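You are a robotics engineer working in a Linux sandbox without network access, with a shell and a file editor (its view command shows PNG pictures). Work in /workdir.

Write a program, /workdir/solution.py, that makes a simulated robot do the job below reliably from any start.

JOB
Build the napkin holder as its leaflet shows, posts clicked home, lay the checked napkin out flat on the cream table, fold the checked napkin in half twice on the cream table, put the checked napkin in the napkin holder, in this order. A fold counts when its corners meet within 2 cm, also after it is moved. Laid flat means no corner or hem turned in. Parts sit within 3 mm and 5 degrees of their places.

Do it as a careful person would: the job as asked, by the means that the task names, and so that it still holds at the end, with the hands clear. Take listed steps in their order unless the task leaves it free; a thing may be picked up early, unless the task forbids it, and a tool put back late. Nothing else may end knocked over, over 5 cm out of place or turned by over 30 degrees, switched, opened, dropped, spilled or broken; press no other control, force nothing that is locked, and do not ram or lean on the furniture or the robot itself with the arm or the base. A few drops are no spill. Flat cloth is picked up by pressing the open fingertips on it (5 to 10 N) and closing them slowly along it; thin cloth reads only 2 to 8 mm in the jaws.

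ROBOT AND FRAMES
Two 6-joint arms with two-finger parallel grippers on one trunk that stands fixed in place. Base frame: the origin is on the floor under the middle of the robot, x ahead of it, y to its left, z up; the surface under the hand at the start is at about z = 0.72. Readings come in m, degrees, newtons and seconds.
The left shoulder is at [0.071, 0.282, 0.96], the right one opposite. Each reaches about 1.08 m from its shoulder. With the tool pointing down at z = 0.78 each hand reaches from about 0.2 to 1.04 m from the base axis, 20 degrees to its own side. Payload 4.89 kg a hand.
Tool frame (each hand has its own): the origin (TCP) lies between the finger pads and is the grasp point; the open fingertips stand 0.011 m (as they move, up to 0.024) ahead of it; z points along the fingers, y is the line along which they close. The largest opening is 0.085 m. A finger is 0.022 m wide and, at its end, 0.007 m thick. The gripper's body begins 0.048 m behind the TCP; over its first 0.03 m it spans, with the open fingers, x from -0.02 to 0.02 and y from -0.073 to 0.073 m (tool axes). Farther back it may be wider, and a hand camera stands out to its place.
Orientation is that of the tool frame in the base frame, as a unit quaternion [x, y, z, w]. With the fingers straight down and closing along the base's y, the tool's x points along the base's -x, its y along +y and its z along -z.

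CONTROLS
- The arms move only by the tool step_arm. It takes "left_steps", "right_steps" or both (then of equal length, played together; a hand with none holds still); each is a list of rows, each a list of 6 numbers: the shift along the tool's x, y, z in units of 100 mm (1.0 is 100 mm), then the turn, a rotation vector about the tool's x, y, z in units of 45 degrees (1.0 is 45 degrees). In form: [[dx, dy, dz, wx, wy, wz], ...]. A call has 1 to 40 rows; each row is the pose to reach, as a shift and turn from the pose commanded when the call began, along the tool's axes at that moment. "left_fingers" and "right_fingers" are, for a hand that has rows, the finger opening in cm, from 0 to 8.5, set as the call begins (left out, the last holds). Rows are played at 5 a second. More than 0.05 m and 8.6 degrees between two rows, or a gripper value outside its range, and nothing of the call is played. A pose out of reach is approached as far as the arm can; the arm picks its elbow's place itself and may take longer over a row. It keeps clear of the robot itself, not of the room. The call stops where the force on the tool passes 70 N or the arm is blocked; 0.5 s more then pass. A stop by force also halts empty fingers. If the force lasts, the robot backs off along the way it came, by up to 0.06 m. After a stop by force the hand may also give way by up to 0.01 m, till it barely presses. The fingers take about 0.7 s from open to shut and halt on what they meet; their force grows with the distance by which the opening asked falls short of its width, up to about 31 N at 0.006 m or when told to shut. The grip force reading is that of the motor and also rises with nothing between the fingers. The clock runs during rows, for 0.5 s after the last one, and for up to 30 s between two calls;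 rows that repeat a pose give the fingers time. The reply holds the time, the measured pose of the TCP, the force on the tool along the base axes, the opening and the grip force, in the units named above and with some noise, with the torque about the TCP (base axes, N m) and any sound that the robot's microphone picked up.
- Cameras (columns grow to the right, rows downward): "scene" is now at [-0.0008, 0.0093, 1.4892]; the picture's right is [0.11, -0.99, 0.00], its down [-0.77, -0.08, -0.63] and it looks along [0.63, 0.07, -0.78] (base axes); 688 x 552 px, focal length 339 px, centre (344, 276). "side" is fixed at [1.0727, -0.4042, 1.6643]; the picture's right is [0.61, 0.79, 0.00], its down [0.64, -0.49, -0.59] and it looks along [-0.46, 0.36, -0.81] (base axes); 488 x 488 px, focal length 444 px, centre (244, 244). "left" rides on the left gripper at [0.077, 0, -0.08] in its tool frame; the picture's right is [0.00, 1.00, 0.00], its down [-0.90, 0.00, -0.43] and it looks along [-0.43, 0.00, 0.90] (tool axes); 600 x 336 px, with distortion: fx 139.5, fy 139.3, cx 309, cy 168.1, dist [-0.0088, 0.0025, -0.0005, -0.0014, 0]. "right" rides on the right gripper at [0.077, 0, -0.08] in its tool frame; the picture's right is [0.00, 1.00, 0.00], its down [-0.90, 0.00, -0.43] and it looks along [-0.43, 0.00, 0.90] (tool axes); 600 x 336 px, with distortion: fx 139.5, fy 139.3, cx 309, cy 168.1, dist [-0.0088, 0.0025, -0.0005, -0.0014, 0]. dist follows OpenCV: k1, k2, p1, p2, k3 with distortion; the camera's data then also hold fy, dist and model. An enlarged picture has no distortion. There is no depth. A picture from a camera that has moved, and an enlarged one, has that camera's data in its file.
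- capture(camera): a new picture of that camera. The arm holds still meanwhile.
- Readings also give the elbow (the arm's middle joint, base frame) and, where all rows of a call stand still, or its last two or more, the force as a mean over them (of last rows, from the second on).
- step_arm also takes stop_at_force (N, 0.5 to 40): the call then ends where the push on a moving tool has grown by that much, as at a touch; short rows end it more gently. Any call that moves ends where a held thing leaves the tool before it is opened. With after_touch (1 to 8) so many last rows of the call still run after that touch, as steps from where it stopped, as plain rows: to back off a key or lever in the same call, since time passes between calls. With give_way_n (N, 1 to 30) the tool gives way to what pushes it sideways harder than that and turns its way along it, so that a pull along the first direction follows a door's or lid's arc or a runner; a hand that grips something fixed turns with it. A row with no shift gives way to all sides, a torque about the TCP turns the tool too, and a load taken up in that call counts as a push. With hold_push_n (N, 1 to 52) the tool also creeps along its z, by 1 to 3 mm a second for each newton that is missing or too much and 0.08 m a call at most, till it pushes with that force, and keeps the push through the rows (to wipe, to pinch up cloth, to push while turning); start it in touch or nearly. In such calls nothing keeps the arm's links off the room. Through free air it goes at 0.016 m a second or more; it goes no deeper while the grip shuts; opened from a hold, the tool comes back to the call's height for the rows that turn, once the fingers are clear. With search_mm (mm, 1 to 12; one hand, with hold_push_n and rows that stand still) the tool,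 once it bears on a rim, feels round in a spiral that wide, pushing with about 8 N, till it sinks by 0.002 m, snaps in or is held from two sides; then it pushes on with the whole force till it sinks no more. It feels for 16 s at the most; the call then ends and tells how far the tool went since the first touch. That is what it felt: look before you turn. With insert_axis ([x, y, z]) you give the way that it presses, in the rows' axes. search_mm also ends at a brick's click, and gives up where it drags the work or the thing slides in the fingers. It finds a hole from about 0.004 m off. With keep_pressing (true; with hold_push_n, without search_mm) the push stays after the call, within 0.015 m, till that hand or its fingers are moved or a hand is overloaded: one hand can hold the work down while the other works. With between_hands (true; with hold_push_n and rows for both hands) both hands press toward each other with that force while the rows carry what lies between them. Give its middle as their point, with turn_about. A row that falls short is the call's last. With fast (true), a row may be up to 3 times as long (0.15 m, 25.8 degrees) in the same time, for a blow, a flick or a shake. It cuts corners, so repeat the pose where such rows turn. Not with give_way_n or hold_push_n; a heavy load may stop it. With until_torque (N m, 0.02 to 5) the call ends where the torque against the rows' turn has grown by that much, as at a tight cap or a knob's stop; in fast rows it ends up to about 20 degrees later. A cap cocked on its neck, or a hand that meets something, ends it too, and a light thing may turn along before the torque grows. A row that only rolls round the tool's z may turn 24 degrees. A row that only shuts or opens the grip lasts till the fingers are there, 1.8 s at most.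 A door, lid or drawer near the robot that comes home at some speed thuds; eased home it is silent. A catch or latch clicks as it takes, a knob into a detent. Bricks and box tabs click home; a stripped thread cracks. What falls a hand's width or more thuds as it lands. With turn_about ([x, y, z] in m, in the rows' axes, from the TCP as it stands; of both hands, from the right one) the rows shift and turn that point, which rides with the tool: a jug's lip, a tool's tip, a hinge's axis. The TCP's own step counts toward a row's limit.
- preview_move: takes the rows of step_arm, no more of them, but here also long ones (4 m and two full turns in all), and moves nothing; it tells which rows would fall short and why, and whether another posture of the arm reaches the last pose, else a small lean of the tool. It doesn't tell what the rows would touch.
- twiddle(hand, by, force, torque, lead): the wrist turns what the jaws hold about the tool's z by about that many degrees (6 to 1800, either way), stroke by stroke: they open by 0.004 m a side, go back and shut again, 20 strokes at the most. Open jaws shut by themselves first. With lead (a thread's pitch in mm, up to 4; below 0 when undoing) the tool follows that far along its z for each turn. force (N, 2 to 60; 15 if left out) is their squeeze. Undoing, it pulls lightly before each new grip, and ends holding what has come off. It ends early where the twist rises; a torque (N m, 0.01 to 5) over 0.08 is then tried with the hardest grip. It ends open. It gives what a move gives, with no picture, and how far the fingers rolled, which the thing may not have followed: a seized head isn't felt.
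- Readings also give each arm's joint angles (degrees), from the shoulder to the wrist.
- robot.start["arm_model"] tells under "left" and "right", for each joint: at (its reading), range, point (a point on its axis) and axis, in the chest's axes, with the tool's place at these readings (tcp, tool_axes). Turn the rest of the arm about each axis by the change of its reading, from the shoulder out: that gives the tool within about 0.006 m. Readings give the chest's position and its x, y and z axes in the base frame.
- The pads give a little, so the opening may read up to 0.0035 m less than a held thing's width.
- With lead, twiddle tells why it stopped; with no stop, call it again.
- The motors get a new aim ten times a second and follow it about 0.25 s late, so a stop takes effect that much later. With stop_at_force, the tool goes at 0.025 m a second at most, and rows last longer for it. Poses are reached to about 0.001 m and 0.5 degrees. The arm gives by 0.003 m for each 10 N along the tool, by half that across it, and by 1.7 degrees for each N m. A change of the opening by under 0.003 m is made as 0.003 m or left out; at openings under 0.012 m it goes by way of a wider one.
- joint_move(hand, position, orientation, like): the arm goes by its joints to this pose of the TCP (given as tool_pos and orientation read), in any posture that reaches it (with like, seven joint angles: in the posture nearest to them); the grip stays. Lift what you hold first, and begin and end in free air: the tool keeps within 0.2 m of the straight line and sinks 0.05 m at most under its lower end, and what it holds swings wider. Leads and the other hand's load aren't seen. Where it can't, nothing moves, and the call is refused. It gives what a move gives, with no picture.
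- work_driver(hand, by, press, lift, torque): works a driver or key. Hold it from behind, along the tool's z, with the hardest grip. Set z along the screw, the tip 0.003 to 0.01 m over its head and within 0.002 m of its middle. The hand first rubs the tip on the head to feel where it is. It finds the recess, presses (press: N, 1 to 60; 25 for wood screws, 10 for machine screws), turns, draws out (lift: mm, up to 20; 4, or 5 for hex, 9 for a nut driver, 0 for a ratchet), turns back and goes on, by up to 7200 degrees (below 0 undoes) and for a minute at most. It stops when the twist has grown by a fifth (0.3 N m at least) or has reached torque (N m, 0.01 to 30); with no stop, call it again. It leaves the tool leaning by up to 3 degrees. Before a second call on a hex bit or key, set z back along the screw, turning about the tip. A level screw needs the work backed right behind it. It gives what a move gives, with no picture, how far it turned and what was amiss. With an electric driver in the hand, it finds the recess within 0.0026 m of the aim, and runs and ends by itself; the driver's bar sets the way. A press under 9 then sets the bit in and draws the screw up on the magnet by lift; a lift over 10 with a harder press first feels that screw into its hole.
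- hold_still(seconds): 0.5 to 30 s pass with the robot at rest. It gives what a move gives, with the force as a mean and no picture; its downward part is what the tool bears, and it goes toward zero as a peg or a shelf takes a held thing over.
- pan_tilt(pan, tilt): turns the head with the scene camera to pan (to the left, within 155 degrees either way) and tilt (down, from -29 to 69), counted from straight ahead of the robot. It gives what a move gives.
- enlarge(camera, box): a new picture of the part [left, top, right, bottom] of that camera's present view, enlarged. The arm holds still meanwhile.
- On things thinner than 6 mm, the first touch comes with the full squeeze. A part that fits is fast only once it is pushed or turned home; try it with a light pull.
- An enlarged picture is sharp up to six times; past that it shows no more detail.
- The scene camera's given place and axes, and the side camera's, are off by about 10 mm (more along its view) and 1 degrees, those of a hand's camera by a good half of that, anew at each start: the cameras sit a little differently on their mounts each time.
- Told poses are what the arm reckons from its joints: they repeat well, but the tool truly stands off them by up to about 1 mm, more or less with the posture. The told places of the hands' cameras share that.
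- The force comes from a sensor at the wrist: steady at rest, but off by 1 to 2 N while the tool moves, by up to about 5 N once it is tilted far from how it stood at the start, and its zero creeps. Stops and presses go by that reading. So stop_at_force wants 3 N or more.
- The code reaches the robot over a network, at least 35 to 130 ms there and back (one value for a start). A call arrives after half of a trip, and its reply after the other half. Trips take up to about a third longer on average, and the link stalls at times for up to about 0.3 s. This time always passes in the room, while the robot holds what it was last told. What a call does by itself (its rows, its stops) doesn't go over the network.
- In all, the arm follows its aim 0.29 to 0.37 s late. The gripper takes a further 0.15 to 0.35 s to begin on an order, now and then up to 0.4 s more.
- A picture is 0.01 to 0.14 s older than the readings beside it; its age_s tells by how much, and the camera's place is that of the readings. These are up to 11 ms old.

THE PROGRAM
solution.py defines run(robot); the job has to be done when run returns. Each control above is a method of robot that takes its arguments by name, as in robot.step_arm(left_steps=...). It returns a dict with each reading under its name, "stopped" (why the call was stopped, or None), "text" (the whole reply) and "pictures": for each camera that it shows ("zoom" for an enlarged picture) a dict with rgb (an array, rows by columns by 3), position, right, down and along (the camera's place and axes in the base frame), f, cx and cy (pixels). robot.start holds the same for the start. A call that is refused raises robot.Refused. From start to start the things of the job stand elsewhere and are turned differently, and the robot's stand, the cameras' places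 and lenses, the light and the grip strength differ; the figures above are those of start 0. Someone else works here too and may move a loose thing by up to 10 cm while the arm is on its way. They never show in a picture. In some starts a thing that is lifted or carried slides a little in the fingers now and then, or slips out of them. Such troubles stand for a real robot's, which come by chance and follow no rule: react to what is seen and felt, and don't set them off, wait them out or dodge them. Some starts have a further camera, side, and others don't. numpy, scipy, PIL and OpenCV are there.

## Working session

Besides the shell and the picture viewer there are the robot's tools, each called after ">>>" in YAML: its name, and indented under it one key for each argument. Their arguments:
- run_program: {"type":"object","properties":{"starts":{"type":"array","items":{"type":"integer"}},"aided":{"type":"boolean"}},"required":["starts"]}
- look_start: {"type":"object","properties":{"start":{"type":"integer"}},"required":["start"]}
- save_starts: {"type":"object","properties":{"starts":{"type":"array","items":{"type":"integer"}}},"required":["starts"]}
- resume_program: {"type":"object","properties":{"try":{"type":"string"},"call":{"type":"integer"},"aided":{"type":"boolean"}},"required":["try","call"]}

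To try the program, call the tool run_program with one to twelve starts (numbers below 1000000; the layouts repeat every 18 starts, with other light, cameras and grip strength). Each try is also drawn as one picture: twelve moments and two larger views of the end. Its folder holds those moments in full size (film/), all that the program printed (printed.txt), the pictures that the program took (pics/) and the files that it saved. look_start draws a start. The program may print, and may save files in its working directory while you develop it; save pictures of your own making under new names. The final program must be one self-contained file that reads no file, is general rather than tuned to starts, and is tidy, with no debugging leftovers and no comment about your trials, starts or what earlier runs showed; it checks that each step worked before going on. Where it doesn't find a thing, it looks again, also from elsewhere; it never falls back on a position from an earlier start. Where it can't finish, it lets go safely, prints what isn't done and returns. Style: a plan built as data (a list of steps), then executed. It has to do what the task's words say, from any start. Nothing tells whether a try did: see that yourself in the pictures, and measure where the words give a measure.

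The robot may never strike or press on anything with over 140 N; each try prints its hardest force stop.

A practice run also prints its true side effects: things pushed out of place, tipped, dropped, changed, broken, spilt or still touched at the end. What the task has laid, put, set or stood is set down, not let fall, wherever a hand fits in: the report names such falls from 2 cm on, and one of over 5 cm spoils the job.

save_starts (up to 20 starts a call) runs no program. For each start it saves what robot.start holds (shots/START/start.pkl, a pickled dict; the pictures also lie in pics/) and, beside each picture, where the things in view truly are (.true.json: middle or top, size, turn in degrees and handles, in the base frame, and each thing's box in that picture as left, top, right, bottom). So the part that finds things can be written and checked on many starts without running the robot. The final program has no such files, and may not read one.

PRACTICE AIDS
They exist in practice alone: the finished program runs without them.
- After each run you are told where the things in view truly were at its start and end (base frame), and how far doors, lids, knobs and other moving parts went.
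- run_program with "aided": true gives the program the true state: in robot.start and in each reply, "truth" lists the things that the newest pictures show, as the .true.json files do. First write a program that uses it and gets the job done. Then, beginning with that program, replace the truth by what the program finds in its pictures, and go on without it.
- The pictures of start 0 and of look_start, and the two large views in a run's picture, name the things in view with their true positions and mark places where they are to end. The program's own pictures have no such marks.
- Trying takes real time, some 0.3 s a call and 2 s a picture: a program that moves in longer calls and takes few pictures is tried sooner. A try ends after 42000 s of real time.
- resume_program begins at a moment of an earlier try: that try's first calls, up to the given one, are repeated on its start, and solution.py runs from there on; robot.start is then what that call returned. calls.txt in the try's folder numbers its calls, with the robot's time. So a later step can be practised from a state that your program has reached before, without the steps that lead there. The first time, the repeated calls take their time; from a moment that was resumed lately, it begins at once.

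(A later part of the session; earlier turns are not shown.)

```bash
cd /workdir && cat src/build.py
```

```text
# ---------------------------------------------------------------- looking the work over

def locate_plate(bench):
    """Search the table for the plate from high above."""
    bench.take_over("right")
    for y, tilt in ((-0.2, 10), (-0.35, 25), (0.0, 25), (-0.3, -10), (-0.6, 10), (0.1, 0)):
        bench.travel("right", pose(vec(0.5, y, 1.2), facing(0, tilt)), fingers=0.085)
        view = bench.eyes["right"].look()
        view.white = table_white(view)
        holder = find_plate(view)
        if holder is not None:
            known = np.eye(4) if bench.holder is None else bench.holder
            bench.holder = nearest_alike(holder, known, SYMMETRIES[POST])
            return
    raise Trouble("the base does not show")


def nearest_alike(frame, other, symmetries):
    return max((frame @ symmetry for symmetry in symmetries), key=lambda alike: np.sum(alike[:3, :3] * other[:3, :3]))


def calibrate(bench, hand):
    """Work out how the hand's camera really sits, from several views of the plate."""
    eye, views, middle = bench.eyes[hand], [], bench.holder[:3, 3]
    out, eye.white = heading(middle - bench.rig.arms[hand].root), None
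    for yaw, distance in ((80, 0.36), (0, 0.42), (-80, 0.36), (0, 0.27)):
        if bench.viewpoint(hand, middle, distance, out + yaw) is not None:
            views.append(bench.view(hand, area(middle, 0.17, 0.02), distance, out + yaw))
    if len(views) < 3:
        raise Trouble(f"the {hand} camera can't get near the base")

    def fit(guess):
        values, share = fit_edges(views, PLATE, lambda v: (slid(guess, v[6:]), jolted(np.eye(4), v)),
                                  [0.005] * 3 + [0.7] * 3 + [0.01, 0.01, 2],
                                  (0.02, 0.016, 0.012, 0.008, 0.005, 0.003, 0.002, 0.001, 0.001))
        note('calib', hand, len(views), values * 1000, share)
        return jolted(np.eye(4), values), slid(guess, values[6:]), share

    trim, holder, share = best_around(fit, bench.holder, 0.018)
    if share < 0.65:
        raise Trouble(f"the {hand} camera's views of the base disagree")
    eye.trim, bench.holder = trim, holder


def get_bearings(bench):
    rig = bench.rig
    rig.follow({hand: [shifted(rig.tool(hand), UP * max(0, 1.1 - rig.place(hand)[2]))] for hand in HANDS})
    locate_plate(bench)
    bench.back = bench.holder[0, 3] + SLAB.half[0] + 0.02
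    for hand in HANDS:
        calibrate(bench, hand)
    bench.view("right", area(bench.holder[:3, 3] + vec(-0.08, 0.05, 0), 0.01), 0.55)
    view = bench.eyes["right"].look()
    bench.table = find_table(view, bench.holder)
    plan = Plan(bench.holder[:3, 3], 0.7, 0.005, TABLE + 0.02)
    heap = plan.places(np.argwhere(ndimage.binary_opening(plan.draw(view, colour_maps(view)["napkin"]) > 0.5)))
    heap = heap[inside(bench.table, heap) > 0]
    if len(heap):
        bench.napkin = at_height((heap.min(0) + heap.max(0)) / 2, TABLE)
        bench.heap = block(bench.napkin, np.ptp(heap, axis=0) / 2 + (0, 0, 0.07))
    note('table', bench.table, 'heap', bench.heap and (bench.heap[0][:3, 3], bench.heap[1]))
    take_stock(bench)


def track_holder(bench, views, span=0.006, held=()):
    """Fit the holder anew in views that show enough of it; tells whether it is about where it was thought to be."""
    whole, others = holder_shape(frozenset(bench.fitted)), [(part.shape, part.frame) for part in bench.loose] + list(held)

    def fit(guess):
        values, share = fit_edges(views, whole, lambda v: (shifted(slid(guess, v), UP * v[3]), None),
                                  (0.005, 0.005, 1.5, 0.0005), np.geomspace(span, 0.001, 5), others)
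        return slid(guess, values), share

    holder, share = best_around(fit, bench.holder, span) if span > 0.01 else fit(bench.holder)
    note('holder', (holder - bench.holder)[:2, 3] * 1000, round(heading(holder[:3, 0]), 1), round(share, 2))
    dbg(views[-1], 'holder', (whole, holder), *held)
    if share > 0.55:
        bench.holder = holder
    return share > 0.55


def holder_box(bench):
    return apply(bench.holder, SLAB.corners + SIGNS * (0.02, 0.02, 0.025) + UP * 0.025)


def check_holder(bench, hand=None):
    """Look at the holder from above, and search for it if it has been moved."""
    for _ in range(2):
        view = bench.view(hand or bench.nearer_hand(bench.holder[:3, 3]), holder_box(bench), 0.36)
        if track_holder(bench, [view], 0.02):
            return view
        locate_plate(bench)
    raise Trouble("the holder does not show clearly")


@functools.cache
def holder_shape(seats):
    boxes = list(PLATE.boxes)
    for seat in seats:
        frame, shape = SEATS[seat], POST if seat[0] == "post" else SLAT
        boxes += list(np.c_[apply(frame, shape.boxes[:, :3]), shape.boxes[:, 3:] @ np.abs(frame[:3, :3]).T])
    return Shape(boxes)


def take_stock(bench):
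    """Find the holder and all loose parts anew, from as many places as it takes."""
    bench.loose = []
    check_holder(bench, "right")
    missing = {shape: 4 - list(bench.fitted.values()).count(shape) for shape in (POST, SLAT)}
    looks = [((-0.04, -0.11), 0.5), ((-0.04, -0.3), 0.36), ((-0.1, 0.1), 0.36), ((-0.14, -0.15), 0.3), ((0, 0), 0.3),
             ((0.1, -0.3), 0.3), ((-0.1, -0.5), 0.36), ((-0.05, 0.35), 0.36)]
    for k, (offset, distance) in enumerate(looks):
        middle = bench.holder[:3, 3] + vec(*offset, 0)
        hand = "right" if bench.viewpoint("right", middle, distance) is not None else "left"
        view = bench.view(hand, middle + SIGNS * (0.46 * distance, 0.7 * distance, 0), distance)
        for shape in (SLAT, POST):
            if missing[shape]:
                for frame, share in find_parts(view, shape, bench.supports(middle, 0.8 * distance, 0.004), missing[shape], bench.things()):
                    if share > 0.55 or k >= 4:
                        bench.loose.append(Part(shape, frame))
                        missing[shape] -= 1
        dbg(view, 'stock', *bench.things())
        if not any(missing.values()):
            break
    bench.back = max([bench.back] + [apply(part.frame, part.shape.corners)[:, 0].max() + 0.02 for part in bench.loose])
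    note('stock', k, [(p.place.round(3).tolist()) for p in bench.loose])


# ---------------------------------------------------------------- handling the parts

def gap_between(first, second):
    """Distance and angle between two frames."""
    return norm((first - second)[:3, 3]), np.degrees(Rotation.from_matrix(first[:3, :3].T @ second[:3, :3]).magnitude())


def sight_part(bench, view, part):
    """The part's frame in a close view, if it is about where it was."""
    shape, others = part.shape, bench.things(skip=part)
    found = find_parts(view, shape, bench.supports(part.place, 0.03, 0.002), 1, others)
    found += [fit_flat([view], shape, guess, others=others) for guess in (part.frame, part.frame @ END_FOR_END)]
    frame, share = max(found, key=lambda fit: fit[1])
    note('sight', [round(f[1], 2) for f in found])
    dbg(view, 'pick', (shape, frame))
    if share < 0.55:
        raise Trouble("the part is no longer where it was")
    return frame


def close_on(bench, hand, grip, tool):
    """Lower the open fingers to that pose and shut them."""
    rig = bench.rig
    rig.move(hand, shifted(tool, UP * 0.04), fingers=grip.width + PLAY, rest=3)
    if rig.move(hand, tool, speed=0.06, stop_at_force=8)["stopped"]:
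        rig.nudge(hand, UP * 0.06)
        raise Trouble("the fingers met something on their way to the part")
    rig.stay(hand, fingers=0)
    if not gripping(rig, hand, grip):
        let_go(bench, hand, grip)
        raise Trouble("the fingers did not shut on the part")


def gripping(rig, hand, grip):
    return grip.width - 0.005 < rig.opening(hand) < grip.width + 0.003


def let_go(bench, hand, grip):
    bench.rig.stay(hand, 3, fingers=grip.width + PLAY)
    bench.load = None
    bench.rig.nudge(hand, UP * 0.06, speed=0.12)


def pick(bench, part, hand, grip, tool):
    """Look at the part once more and take it, unless it lies so differently that the grip has to be chosen anew."""
    bench.take_over(hand)
    bench.travel(hand, backed(tool, part.shape), fingers=0.085)
    view = bench.eyes[hand].look(apply(part.frame, part.shape.corners + SIGNS * 0.018))
    expected = tool @ np.linalg.inv(grip.frame)
    part.frame = nearest_alike(sight_part(bench, view, part), expected, SYMMETRIES[part.shape])
    distance, angle = gap_between(part.frame, expected)
    note('pick', hand, round(distance * 1000, 1), round(angle, 1))
    if distance > 0.008 or angle > 8:
        return False
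    close_on(bench, hand, grip, part.frame @ grip.frame)
    place = apply(np.linalg.inv(bench.rig.tool(hand)), part.place)
    bench.load = Load(part, hand, grip, pose(place * (1, 0, 1), grip.frame[:3, :3].T))
    bench.loose.remove(part)
    bench.rig.nudge(hand, UP * 0.06, speed=0.12)
    check_load(bench)
    return True


def check_load(bench):
    """Make sure that the part is still in the fingers, and measure how it sits there."""
    load, tool = bench.load, bench.rig.tool(bench.load.hand)
    if not gripping(bench.rig, load.hand, load.grip):
        raise Trouble("the part has slipped in or out of the fingers")
    view = bench.eyes[load.hand].look(apply(tool @ load.frame, load.shape.corners + SIGNS * 0.012))

    # A slat is seen along its length, which tells no more than its place across the fingers.
    leeway = (0.003, 0.001, 0.003, 0.3, 2, 0.3) if load.shape is POST else (1e-5, 0.001, 1e-5, 0.01, 0.01, 0.3)

    def fit(x, z, angle):
        def placed(values):
            return (pose(load.frame[:3, 3] + (x, 0, z) + values[:3], rotation(np.radians(values[3:] + (0, angle, 0))))
                    @ pose((0, 0, 0), load.frame[:3, :3]))
        values, share = fit_edges([view], load.shape, lambda v: (tool @ placed(v), None), leeway,
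                                  (0.003, 0.002, 0.001, 0.0006))
        return share, placed(values)

    share, frame = fit(0, 0, 0)
    if share < 0.65 and load.shape is POST:
        shifts = itertools.product((-0.006, 0, 0.006), (-0.003, 0.003, 0.009), (-16, -8, 0, 8, 16))
        share, frame = max([(share + 0.1, frame)] + [fit(*shift) for shift in shifts], key=lambda option: option[0])
    note('held', (frame - load.frame)[:3, 3] * 1000, np.degrees(Rotation.from_matrix(frame[:3, :3] @ load.frame[:3, :3].T).as_rotvec()), round(share, 2))
    dbg(view, 'held', (load.shape, tool @ frame))
    if share > 0.45:
        load.frame = frame
    return tool @ load.frame


def set_down(bench, frame):
    rig, load = bench.rig, bench.load
    bench.travel(load.hand, shifted(load.tool(frame), UP * 0.03), speed=0.2)
    check_load(bench)
    rig.move(load.hand, shifted(load.tool(frame), UP * 0.01), speed=0.1)
    rig.move(load.hand, shifted(load.tool(frame), -UP * 0.012), speed=0.02, stop_at_force=4)
    let_go(bench, load.hand, load.grip)
    bench.loose.append(Part(load.shape, frame))


def enter_post(bench, seat, seated):
    """Lower the post onto its peg, feeling round for it if need be; tells whether it has sunk in."""
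    rig, load, snaps = bench.rig, bench.load, bench.rig.snaps
    rig.move(load.hand, shifted(seated, UP * 0.013), speed=0.05)
    rig.move(load.hand, shifted(seated, -UP * 0.003), speed=0.02, stop_at_force=5)
    note('touch', (rig.tool(load.hand) - seated)[:3, 3] * 1000)
    if rig.place(load.hand)[2] > seated[2, 3] + 0.005:
        rig.stay(load.hand, 5, hold_push_n=12, search_mm=4, insert_axis=(-seated[2, :3]).tolist())
        note('search', (rig.tool(load.hand) - seated)[:3, 3] * 1000)
    rig.nudge(load.hand, -UP * 0.01, speed=0.015, stop_at_force=10)
    if rig.snaps > snaps:
        bench.clicked.add(seat)
    elif check_load(bench)[2, 3] > PLATE_TOP + POST.half[2] + 0.005:
        rig.nudge(load.hand, UP * 0.02, speed=0.06)
        return False
    return True


def enter_slat(bench, seat, seated):
    """Dip one lower corner of the slat into its groove, slide it to the groove's back and side by feel,
    straighten it and lower it; tells whether it is to stay there."""
    rig, hand, frame = bench.rig, bench.load.hand, bench.holder @ SEATS[seat]
    along, across, corner = frame[:3, 0], frame[:3, 1], SLAT.half * (1, -1, -1)
    lever = apply(np.linalg.inv(seated) @ frame, corner)

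    def swung(tool, axis, degrees, shift=0.0):
        pivot = apply(tool, lever)
        return pose(pivot + shift, turn(axis, degrees)) @ shifted(tool, -pivot)

    def feel(shift):
        stopped = rig.nudge(hand, shift, speed=0.008, stop_at_force=4)["stopped"]
        note('feel', bool(stopped), (apply(np.linalg.inv(frame) @ rig.tool(hand), lever) - corner) * 1000)

    ready = swung(swung(seated, along, 12), across, 1.5, UP * 0.04 + 0.0025 * (across - along))
    rig.move(hand, ready, speed=0.05, rest=1)
    rig.move(hand, shifted(ready, -UP * 0.007), speed=0.01, stop_at_force=4)
    feel(along * 0.006)
    rig.move(hand, swung(rig.tool(hand), across, -1.5, -along * 0.0003), speed=0.01)
    feel(-across * 0.007)
    tool = rig.tool(hand)
    rig.move(hand, *[swung(tool, along, -3 * k, (across * 0.0001 - UP * 0.001) * k) for k in range(1, 5)], speed=0.01)
    note('upright', rig.force(hand))
    rig.nudge(hand, -UP * 0.04, speed=0.02, stop_at_force=6)
    note('down', (apply(np.linalg.inv(frame) @ rig.tool(hand), lever) - corner) * 1000)
    # A slat that resists being drawn out again is wedged in both grooves, and pressing its ends frees it.
    return rig.place(hand)[2] < seated[2, 3] + 0.006 or bool(rig.nudge(hand, UP * 0.05, stop_at_force=7)["stopped"])


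def insert(bench, seat, frame):
    """Bring the held part over its seat, look at both once more and put it in."""
    rig, load, hand = bench.rig, bench.load, bench.load.hand
    relative = np.linalg.inv(bench.holder) @ frame
    entry, enter, tries = (0.017, enter_post, 3) if load.shape is POST else (0.05, enter_slat, 1)
    for _ in range(tries):
        bench.travel(hand, shifted(load.tool(bench.holder @ relative), UP * (entry + 0.06)), speed=0.2)
        held = [(load.shape, check_load(bench))]
        views = [bench.eyes[hand].look(holder_box(bench))]
        if not track_holder(bench, views, held=held):
            raise Trouble("the holder is no longer where it was")
        rig.move(hand, shifted(load.tool(bench.holder @ relative), UP * entry), speed=0.1, rest=1)
        held.append((load.shape, check_load(bench)))
        views.append(bench.eyes[hand].look(apply(bench.holder @ SEATS[seat], load.shape.corners + SIGNS * 0.03 - UP * 0.02)))
        track_holder(bench, views, 0.002, held)
        if enter(bench, seat, load.tool(bench.holder @ relative)):
            bench.fitted[seat] = load.shape
            return let_go(bench, hand, load.grip)
    raise Trouble("the part does not go in")


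def press(bench, top, forces, enough):
    """Press on a place with shut fingertips, force by force, till it clicks or is low enough; tells its height."""
    rig, blocks = bench.rig, bench.blocks()
    for tilt, hand in itertools.product((0, 15, 30, 45), sorted(HANDS, key=lambda h: norm(rig.place(h) - top))):
        axes = facing(heading(top - rig.arms[hand].root), tilt)
        tool = pose(top + UP * 0.011 * np.sin(np.radians(tilt)) - axes[:, 2] * TIP, axes)
        if bench.room(hand, shifted(tool, UP * 0.02), 0, blocks) > 0 and rig.arms[hand].margin(shifted(tool, UP * 0.06)) > 8:
            break
    else:
        raise Trouble("no hand reaches the part")
    bench.take_over(hand)
    bench.travel(hand, shifted(tool, UP * 0.035), fingers=0)
    snaps = rig.snaps
    for force in forces:
        rig.move(hand, shifted(tool, -UP * 0.004 * (1 + force / 3)), speed=0.02 if force == 5 else 0.01, stop_at_force=force)
        height = rig.place(hand)[2] - tool[2, 3]
        note('press', round(height * 1000, 1))
        if rig.snaps > snaps or height < enough:
            break
    rig.nudge(hand, UP * 0.04, speed=0.12)
    return height


def press_home(bench, seat):
    """Press a post till it clicks, or a slat at both ends; the fingertips' height tells whether it is home."""
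    if seat in bench.clicked:
        return
    shape, snaps = bench.fitted[seat], bench.rig.snaps
    spots = apply(bench.holder @ SEATS[seat], [(x, 0, shape.half[2]) for x in ((0,) if shape is POST else (0.075, -0.075))])
    if shape is POST:
        heights = [press(bench, spots[0], (5, 25, 35), -0.005)]
    else:
        heights = [press(bench, spot, (5,), 0) for spot in spots]
        for _ in range(4):
            if max(heights) > 0.001:
                high = int(np.argmax(heights))
                heights[high] = press(bench, spots[high], (5, 15, 25), max(0.001, min(heights) - 0.004))
    if min(heights) < -0.005:
        del bench.fitted[seat]
        raise Trouble("the part is not in its seat")
    if shape is POST and bench.rig.snaps > snaps:
        bench.clicked.add(seat)
    elif max(heights) > (0.0007 if shape is POST else 0.002):
        raise Trouble("the part does not go home")


def pull_holder(bench, seat, shift):
    """Slide the holder by the middle of one of its slats."""
    check_holder(bench)
    frame = bench.holder @ SEATS[seat]
    blocks = bench.fixtures()
    cost, hand, grip, tool, _ = best_leg(*[{key: hold for key, hold in holds(bench, SLAT, place, blocks).items() if key[1].centred}
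                                           for place in (frame, shifted(frame, shift))])
    if cost == np.inf:
        raise Trouble("no hand reaches the holder's side")
    bench.take_over(hand)
    bench.travel(hand, shifted(tool, UP * 0.06), fingers=grip.width + PLAY)
    close_on(bench, hand, grip, tool)
    start = bench.rig.place(hand)
    bench.rig.nudge(hand, shift, speed=0.06)
    bench.holder = shifted(bench.holder, at_height(bench.rig.place(hand) - start, 0))
    let_go(bench, hand, grip)
    check_holder(bench)
    press_home(bench, seat)


def urgency(bench, part):
    """How soon a slat should be used: close to the plate it gets walled in, in front of it it is in the way."""
    points = apply(np.linalg.inv(bench.holder) @ part.frame, np.linspace(-part.shape.half, part.shape.half, 9) * (1, 0, 0))
    gap = np.abs(points[:, :2]).max(1).min() - SLAB.half[0]
    return (80 * max(0, 0.055 - gap) + 3 * (np.abs(points[:, 1]).min() < 0.15 and points[:, 0].min() < -0.1)) * (part.shape is SLAT)


def fit_part(bench, seat):
    """Carry a part to the seat, with new grips on the way if need be, and press it home."""
    shape = POST if seat[0] == "post" else SLAT
    for _ in range(7):
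        if seat in bench.fitted:
            return press_home(bench, seat)
        goal = bench.holder @ SEATS[seat]
        ease = min((cost for cost, _ in holds(bench, shape, goal, bench.blocks()).values()), default=np.inf)
        leeway = inside(bench.table, apply(bench.holder, SLAB.corners)).min() - 0.02
        if ease > 1.2 and NEAR_SLAT in bench.fitted and leeway > 0.03:
            pull_holder(bench, NEAR_SLAT, -bench.holder[:3, 0] * min(leeway, 0.15))
            continue
        options = [(route(bench, part, goal), part) for part in bench.loose if part.shape is shape]
        if min((option[0][0] for option in options), default=np.inf) == np.inf:
            raise Trouble("no part is in sight that a hand could bring there")
        (cost, (_, hand, grip, here, there), last), part = min(options, key=lambda option: option[0][0] - urgency(bench, option[1]))
        note('leg', seat, round(cost, 1), last, hand, [(round(np.degrees(np.arccos(-T[2, 2]))), round(swing_and_yaw(T[:3, :3])[1])) for T in (here, there)])
        if pick(bench, part, hand, grip, here):
            frame = there @ np.linalg.inv(grip.frame)
            insert(bench, seat, frame) if last else set_down(bench, frame)
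    raise Trouble("the part does not get there")


def put_back(bench):
    """Free the hand: a part that it still holds goes back to where it was taken."""
    load = bench.load
    if load is not None and bench.rig.opening(load.hand) > 0.005:
        bench.travel(load.hand, shifted(load.tool(load.origin), UP * 0.04), speed=0.15)
        bench.rig.nudge(load.hand, -UP * 0.06, speed=0.02, stop_at_force=4)
        let_go(bench, load.hand, load.grip)
    bench.load = None


def sort_out_parts(bench):
    put_back(bench)
    take_stock(bench)
```

```bash
cd /workdir && grep -H "passed its limit" runs/*/log.txt | sed -E 's/\| [lr] \[/[/g' | cut -c1-300 | tail -30; ls runs/060_start81 | head -30; cat runs/060_start81/printed.txt | tail -20
```

```text
runs/032_start27/log.txt:#480 t=1015.4 real=2962 step_arm {'hold_push_n': 6, 'left_steps': 12, 'left_fingers': 8.4} [0.7097, -0.0216, 0.7468] F[-6.1, 1.0, 6.3] o=0.0851 g=1.3 stops so far: 3, the hardest at 77 N / stopped in row 9 (left hand): the force on the tool passed its limit at 75 N (the read
runs/032_start27/log.txt:#486 t=1023.6 real=2988 step_arm {'hold_push_n': 6, 'left_steps': 12, 'left_fingers': 8.4} [0.7454, -0.0368, 0.7806] F[-7.0, 0.2, 8.8] o=0.0253 g=0.1 stops so far: 4, the hardest at 77 N / stopped in row 6 (left hand): the force on the tool passed its limit at 70 N (the read
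runs/032_start27/log.txt:#492 t=1033.7 real=3017 step_arm {'hold_push_n': 6, 'left_steps': 12, 'left_fingers': 8.4} [0.702, 0.059, 0.7412] F[-4.5, 0.0, 3.3] o=0.0835 g=0.7 stops so far: 5, the hardest at 77 N / stopped in row 8 (left hand): the force on the tool passed its limit at 76 N (the reading
runs/032_start27/log.txt:#498 t=1043.2 real=3050 step_arm {'hold_push_n': 6, 'left_steps': 12, 'left_fingers': 8.4} [0.7233, 0.0584, 0.7566] F[-1.4, -0.3, 3.6] o=0.0442 g=0.8 stops so far: 6, the hardest at 77 N / stopped in row 6 (left hand): the force on the tool passed its limit at 71 N (the read
runs/032_start27/log.txt:#576 t=1200.0 real=3396 step_arm {'hold_push_n': 6, 'left_steps': 12, 'left_fingers': 8.4} [0.7164, -0.0187, 0.7503] F[-5.0, -1.5, 9.1] o=0.0701 g=3.2 stops so far: 7, the hardest at 79 N / stopped in row 5 (left hand): the force on the tool passed its limit at 79 N (the rea
runs/032_start27/log.txt:#626 t=1319.5 real=3616 step_arm {'hold_push_n': 6, 'left_steps': 12, 'left_fingers': 8.4} [0.7118, 0.1049, 0.7458] F[-3.5, 0.7, 3.3] o=0.0845 g=0.1 stops so far: 8, the hardest at 79 N / stopped in row 12 (left hand): the force on the tool passed its limit at 76 N (the read
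runs/032_start27/log.txt:#632 t=1328.6 real=3645 step_arm {'hold_push_n': 6, 'left_steps': 12, 'left_fingers': 8.4} [0.7271, 0.1057, 0.7491] F[-0.9, 0.1, 2.2] o=0.0429 g=1.2 stops so far: 9, the hardest at 79 N / stopped in row 6 (left hand): the force on the tool passed its limit at 70 N (the readi
runs/032_start27/log.txt:#650 t=1362.1 real=3708 step_arm {'hold_push_n': 6, 'left_steps': 12, 'left_fingers': 8.4} [0.7087, -0.0245, 0.7462] F[-4.7, -0.9, 4.4] o=0.0733 g=1.0 stops so far: 10, the hardest at 79 N / stopped in row 8 (left hand): the force on the tool passed its limit at 73 N (the re
runs/032_start27/log.txt:#656 t=1371.4 real=3725 step_arm {'hold_push_n': 6, 'left_steps': 12, 'left_fingers': 8.4} [0.7481, -0.0342, 0.7794] F[-2.9, -0.4, 4.3] o=0.016 g=0.0 stops so far: 11, the hardest at 79 N / stopped in row 8 (left hand): the force on the tool passed its limit at 79 N (the rea
runs/032_start27/log.txt:#724 t=1522.9 real=4026 step_arm {'hold_push_n': 6, 'left_steps': 12, 'left_fingers': 8.4} [0.7159, -0.0306, 0.7492] F[-3.3, 0.0, 6.1] o=0.0742 g=2.8 stops so far: 12, the hardest at 79 N / stopped in row 6 (left hand): the force on the tool passed its limit at 78 N (the rea
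runs/032_start27/log.txt:#730 t=1534.0 real=4054 step_arm {'hold_push_n': 6, 'left_steps': 12, 'left_fingers': 8.4} [0.7049, 0.0648, 0.7451] F[-8.6, 1.1, 5.1] o=0.0838 g=0.0 stops so far: 13, the hardest at 79 N / stopped in row 12 (left hand): the force on the tool passed its limit at 71 N (the rea
runs/032_start27/log.txt:#736 t=1543.1 real=4084 step_arm {'hold_push_n': 6, 'left_steps': 12, 'left_fingers': 8.4} [0.705, 0.0644, 0.7416] F[-8.9, -0.2, 7.3] o=0.072 g=0.0 stops so far: 14, the hardest at 79 N / stopped in row 7 (left hand): the force on the tool passed its limit at 73 N (the readi
runs/032_start27/log.txt:#774 t=1613.3 real=4275 step_arm {'hold_push_n': 6, 'left_steps': 12, 'left_fingers': 8.4} [0.7161, -0.0065, 0.7515] F[-2.1, -0.9, 2.7] o=0.0646 g=1.7 stops so far: 15, the hardest at 96 N / stopped in row 7 (left hand): the force on the tool passed its limit at 96 N (the re
runs/032_start27/log.txt:#850 t=1776.3 real=4718 step_arm {'hold_push_n': 6, 'left_steps': 12, 'left_fingers': 8.4} [0.7076, 0.0037, 0.7428] F[-0.8, -0.9, 1.1] o=0.0762 g=0.0 stops so far: 16, the hardest at 96 N / stopped in row 5 (left hand): the force on the tool passed its limit at 70 N (the rea
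runs/032_start27/log.txt:#856 t=1786.1 real=4730 step_arm {'hold_push_n': 6, 'left_steps': 12, 'left_fingers': 8.4} [0.7299, -0.0165, 0.7692] F[-2.9, -2.3, 7.2] o=0.0544 g=1.9 stops so far: 17, the hardest at 96 N / stopped in row 6 (left hand): the force on the tool passed its limit at 72 N (the re
runs/032_start27/log.txt:#928 t=1937.3 real=5031 step_arm {'hold_push_n': 6, 'left_steps': 12, 'left_fingers': 8.4} [0.7131, -0.0359, 0.7489] F[-2.2, -1.8, 4.0] o=0.071 g=1.8 stops so far: 18, the hardest at 96 N / stopped in row 6 (left hand): the force on the tool passed its limit at 75 N (the rea
runs/032_start27/log.txt:#1014 t=2123.0 real=5385 step_arm {'hold_push_n': 6, 'left_steps': 12, 'left_fingers': 8.4} [0.7037, 0.0621, 0.7409] F[-4.7, 0.6, 5.2] o=0.0848 g=1.0 stops so far: 19, the hardest at 96 N / stopped in row 9 (left hand): the force on the tool passed its limit at 76 N (the rea
runs/032_start27/log.txt:#1088 t=2288.9 real=5704 step_arm {'hold_push_n': 6, 'left_steps': 12, 'left_fingers': 8.4} [0.7131, -0.0333, 0.7446] F[-11.1, 0.7, 1.6] o=0.0643 g=0.1 stops so far: 20, the hardest at 96 N / stopped in row 8 (left hand): the force on the tool passed its limit at 73 N (the r
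runs/032_start27/log.txt:#1114 t=2335.7 real=5774 step_arm {'hold_push_n': 6, 'left_steps': 12, 'left_fingers': 8.4} [0.7187, 0.0006, 0.7502] F[-5.8, -5.4, 9.2] o=0.0624 g=1.2 stops so far: 21, the hardest at 96 N / stopped in row 5 (left hand): the force on the tool passed its limit at 82 N (the re
runs/032_start27/log.txt:#1118 t=2340.9 real=5780 step_arm {'stop_at_force': 6, 'left_steps': 10} [0.7599, -0.0186, 0.7926] F[-6.5, -1.3, 7.5] o=0.0109 g=0.1 stops so far: 22, the hardest at 96 N / stopped in row 3 (left hand): the force on the tool passed its limit at 76 N (the readings are from af
runs/032_start27/log.txt:#1120 t=2343.8 real=5782 step_arm {'hold_push_n': 6, 'left_steps': 12, 'left_fingers': 8.4} [0.7491, -0.0167, 0.7924] F[-4.5, -2.0, 6.5] o=0.0381 g=0.6 stops so far: 23, the hardest at 96 N / stopped in row 4 (left hand): the force on the tool passed its limit at 71 N (the r
runs/032_start27/log.txt:#1216 t=2536.9 real=6138 step_arm {'left_steps': 30, 'right_steps': 30} [0.699, 0.2232, 0.7661] F[0.0, -1.0, -0.3] o=0.0026 g=6.2 [0.6978, -0.0184, 0.7672] F[1.3, 0.0, -1.5] o=0.0019 g=5.8 stops so far: 24, the hardest at 96 N / stopped in row 30 (right hand): the force on t
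runs/032_start27/log.txt:#1299 t=2739.6 real=6598 step_arm {'hold_push_n': 6, 'left_steps': 12, 'left_fingers': 8.4} [0.7288, -0.0426, 0.7464] F[-0.7, -0.9, 3.3] o=0.0541 g=1.4 stops so far: 25, the hardest at 96 N / stopped in row 6 (left hand): the force on the tool passed its limit at 73 N (the r
runs/032_start27/log.txt:#1345 t=2822.6 real=6727 step_arm {'left_steps': 10, 'left_fingers': 1.4000000000000001} [0.824, -0.029, 0.7943] F[-0.3, -0.6, 1.1] o=0.0333 g=0.0 stops so far: 26, the hardest at 96 N / stopped in row 3 (left hand): the force on the tool passed its limit at 77 N (the readin
runs/032_start27/log.txt:   >> TROUBLE the left hand did not get there: stopped in row 3 (left hand): the force on the tool passed its limit at 77 N (the readings are from after the stop); the commanded pose is now the measured one
runs/043_start28/log.txt:#33 t=1187.0 real=177 step_arm {'right_steps': 8} [0.5831, 0.0718, 0.7498] F[-11.7, 0.8, -1.5] o=0.0424 g=5.6 stops so far: 1, the hardest at 78 N / stopped in row 7 (right hand): the force on the tool passed its limit at 78 N (the readings are from after the stop); the comm
runs/043_start28/log.txt:#35 t=1189.3 real=186 step_arm {'right_steps': 14} [0.5924, 0.056, 0.7552] F[-0.1, 1.2, -0.5] o=0.0688 g=0.0 stops so far: 2, the hardest at 78 N / stopped in row 9 (right hand): the force on the tool passed its limit at 73 N (the readings are from after the stop); the comma
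runs/043_start28/log.txt:#37 t=1190.8 real=192 step_arm {'right_steps': 15} [0.5978, 0.0428, 0.7587] F[0.3, 0.8, 2.2] o=0.0589 g=0.1 stops so far: 3, the hardest at 78 N / stopped in row 4 (right hand): the force on the tool passed its limit at 76 N (the readings are from after the stop); the comman
runs/060_start81/log.txt:#462 t=851.6 real=1910 step_arm {'hold_push_n': 4.5, 'left_steps': 5, 'left_fingers': 0.8, 'right_steps': 5, 'right_fingers': 0.8} [0.2885, 0.1907, 0.7455] F[-1.8, 2.0, 0.7] o=0.0039 g=1.4 [0.288, -0.0617, 0.7451] F[-0.4, -0.4, 1.7] o=0.0059 g=0.0 stops so far: 1, the hardes
runs/060_start81/log.txt:#463 t=852.5 real=1915 step_arm {'left_steps': 5, 'left_fingers': 0.0, 'right_steps': 5, 'right_fingers': 0.0} [0.2888, 0.1904, 0.7443] F[4.4, -2.3, 4.1] o=0.0023 g=26.9 [0.2879, -0.0617, 0.7454] F[-0.9, 0.5, 0.8] o=0.0023 g=26.7 stops so far: 2, the hardest at 147 N / stopp
c058.jpg
c059.jpg
c060.jpg
c061.jpg
c062.jpg
c063.jpg
c064.jpg
c065.jpg
c066.jpg
c067.jpg
c068.jpg
c069.jpg
c070.jpg
c071.jpg
c072.jpg
c073.jpg
c074.jpg
c075.jpg
c076.jpg
c077.jpg
c078.jpg
c079.jpg
c080.jpg
calls.txt
d001_holder.jpg
d001_holder.pkl
d002_stock.jpg
d002_stock.pkl
d003_pick.jpg
d003_pick.pkl
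TIME UP in lay the napkin out flat
```

```bash
cd /workdir && cat mont.py; ./mont.py out 10 0.36 runs/060_start{72,73,75}/c*.jpg
```

```text
#!/usr/bin/env python3
"""mont.py out cols scale files..."""
import sys,cv2,numpy as np,os
out,cols,sc=sys.argv[1],int(sys.argv[2]),float(sys.argv[3])
ims=[]
for f in sys.argv[4:]:
    i=cv2.imread(f); i=cv2.resize(i,None,fx=sc,fy=sc,interpolation=cv2.INTER_AREA)
    cv2.putText(i,os.path.basename(f)[:-4],(3,14),0,0.45,(0,0,255),1); ims.append(i)
W=max(i.shape[1] for i in ims); rows=[]
for k in range(0,len(ims),cols):
    g=ims[k:k+cols]; H=max(i.shape[0] for i in g); r=np.zeros((H,W*cols,3),np.uint8)
    for j,i in enumerate(g): r[:i.shape[0],j*W:j*W+i.shape[1]]=i
    rows.append(r)
cv2.imwrite('/workdir/tmp/'+out+'.png',np.vstack(rows))
```

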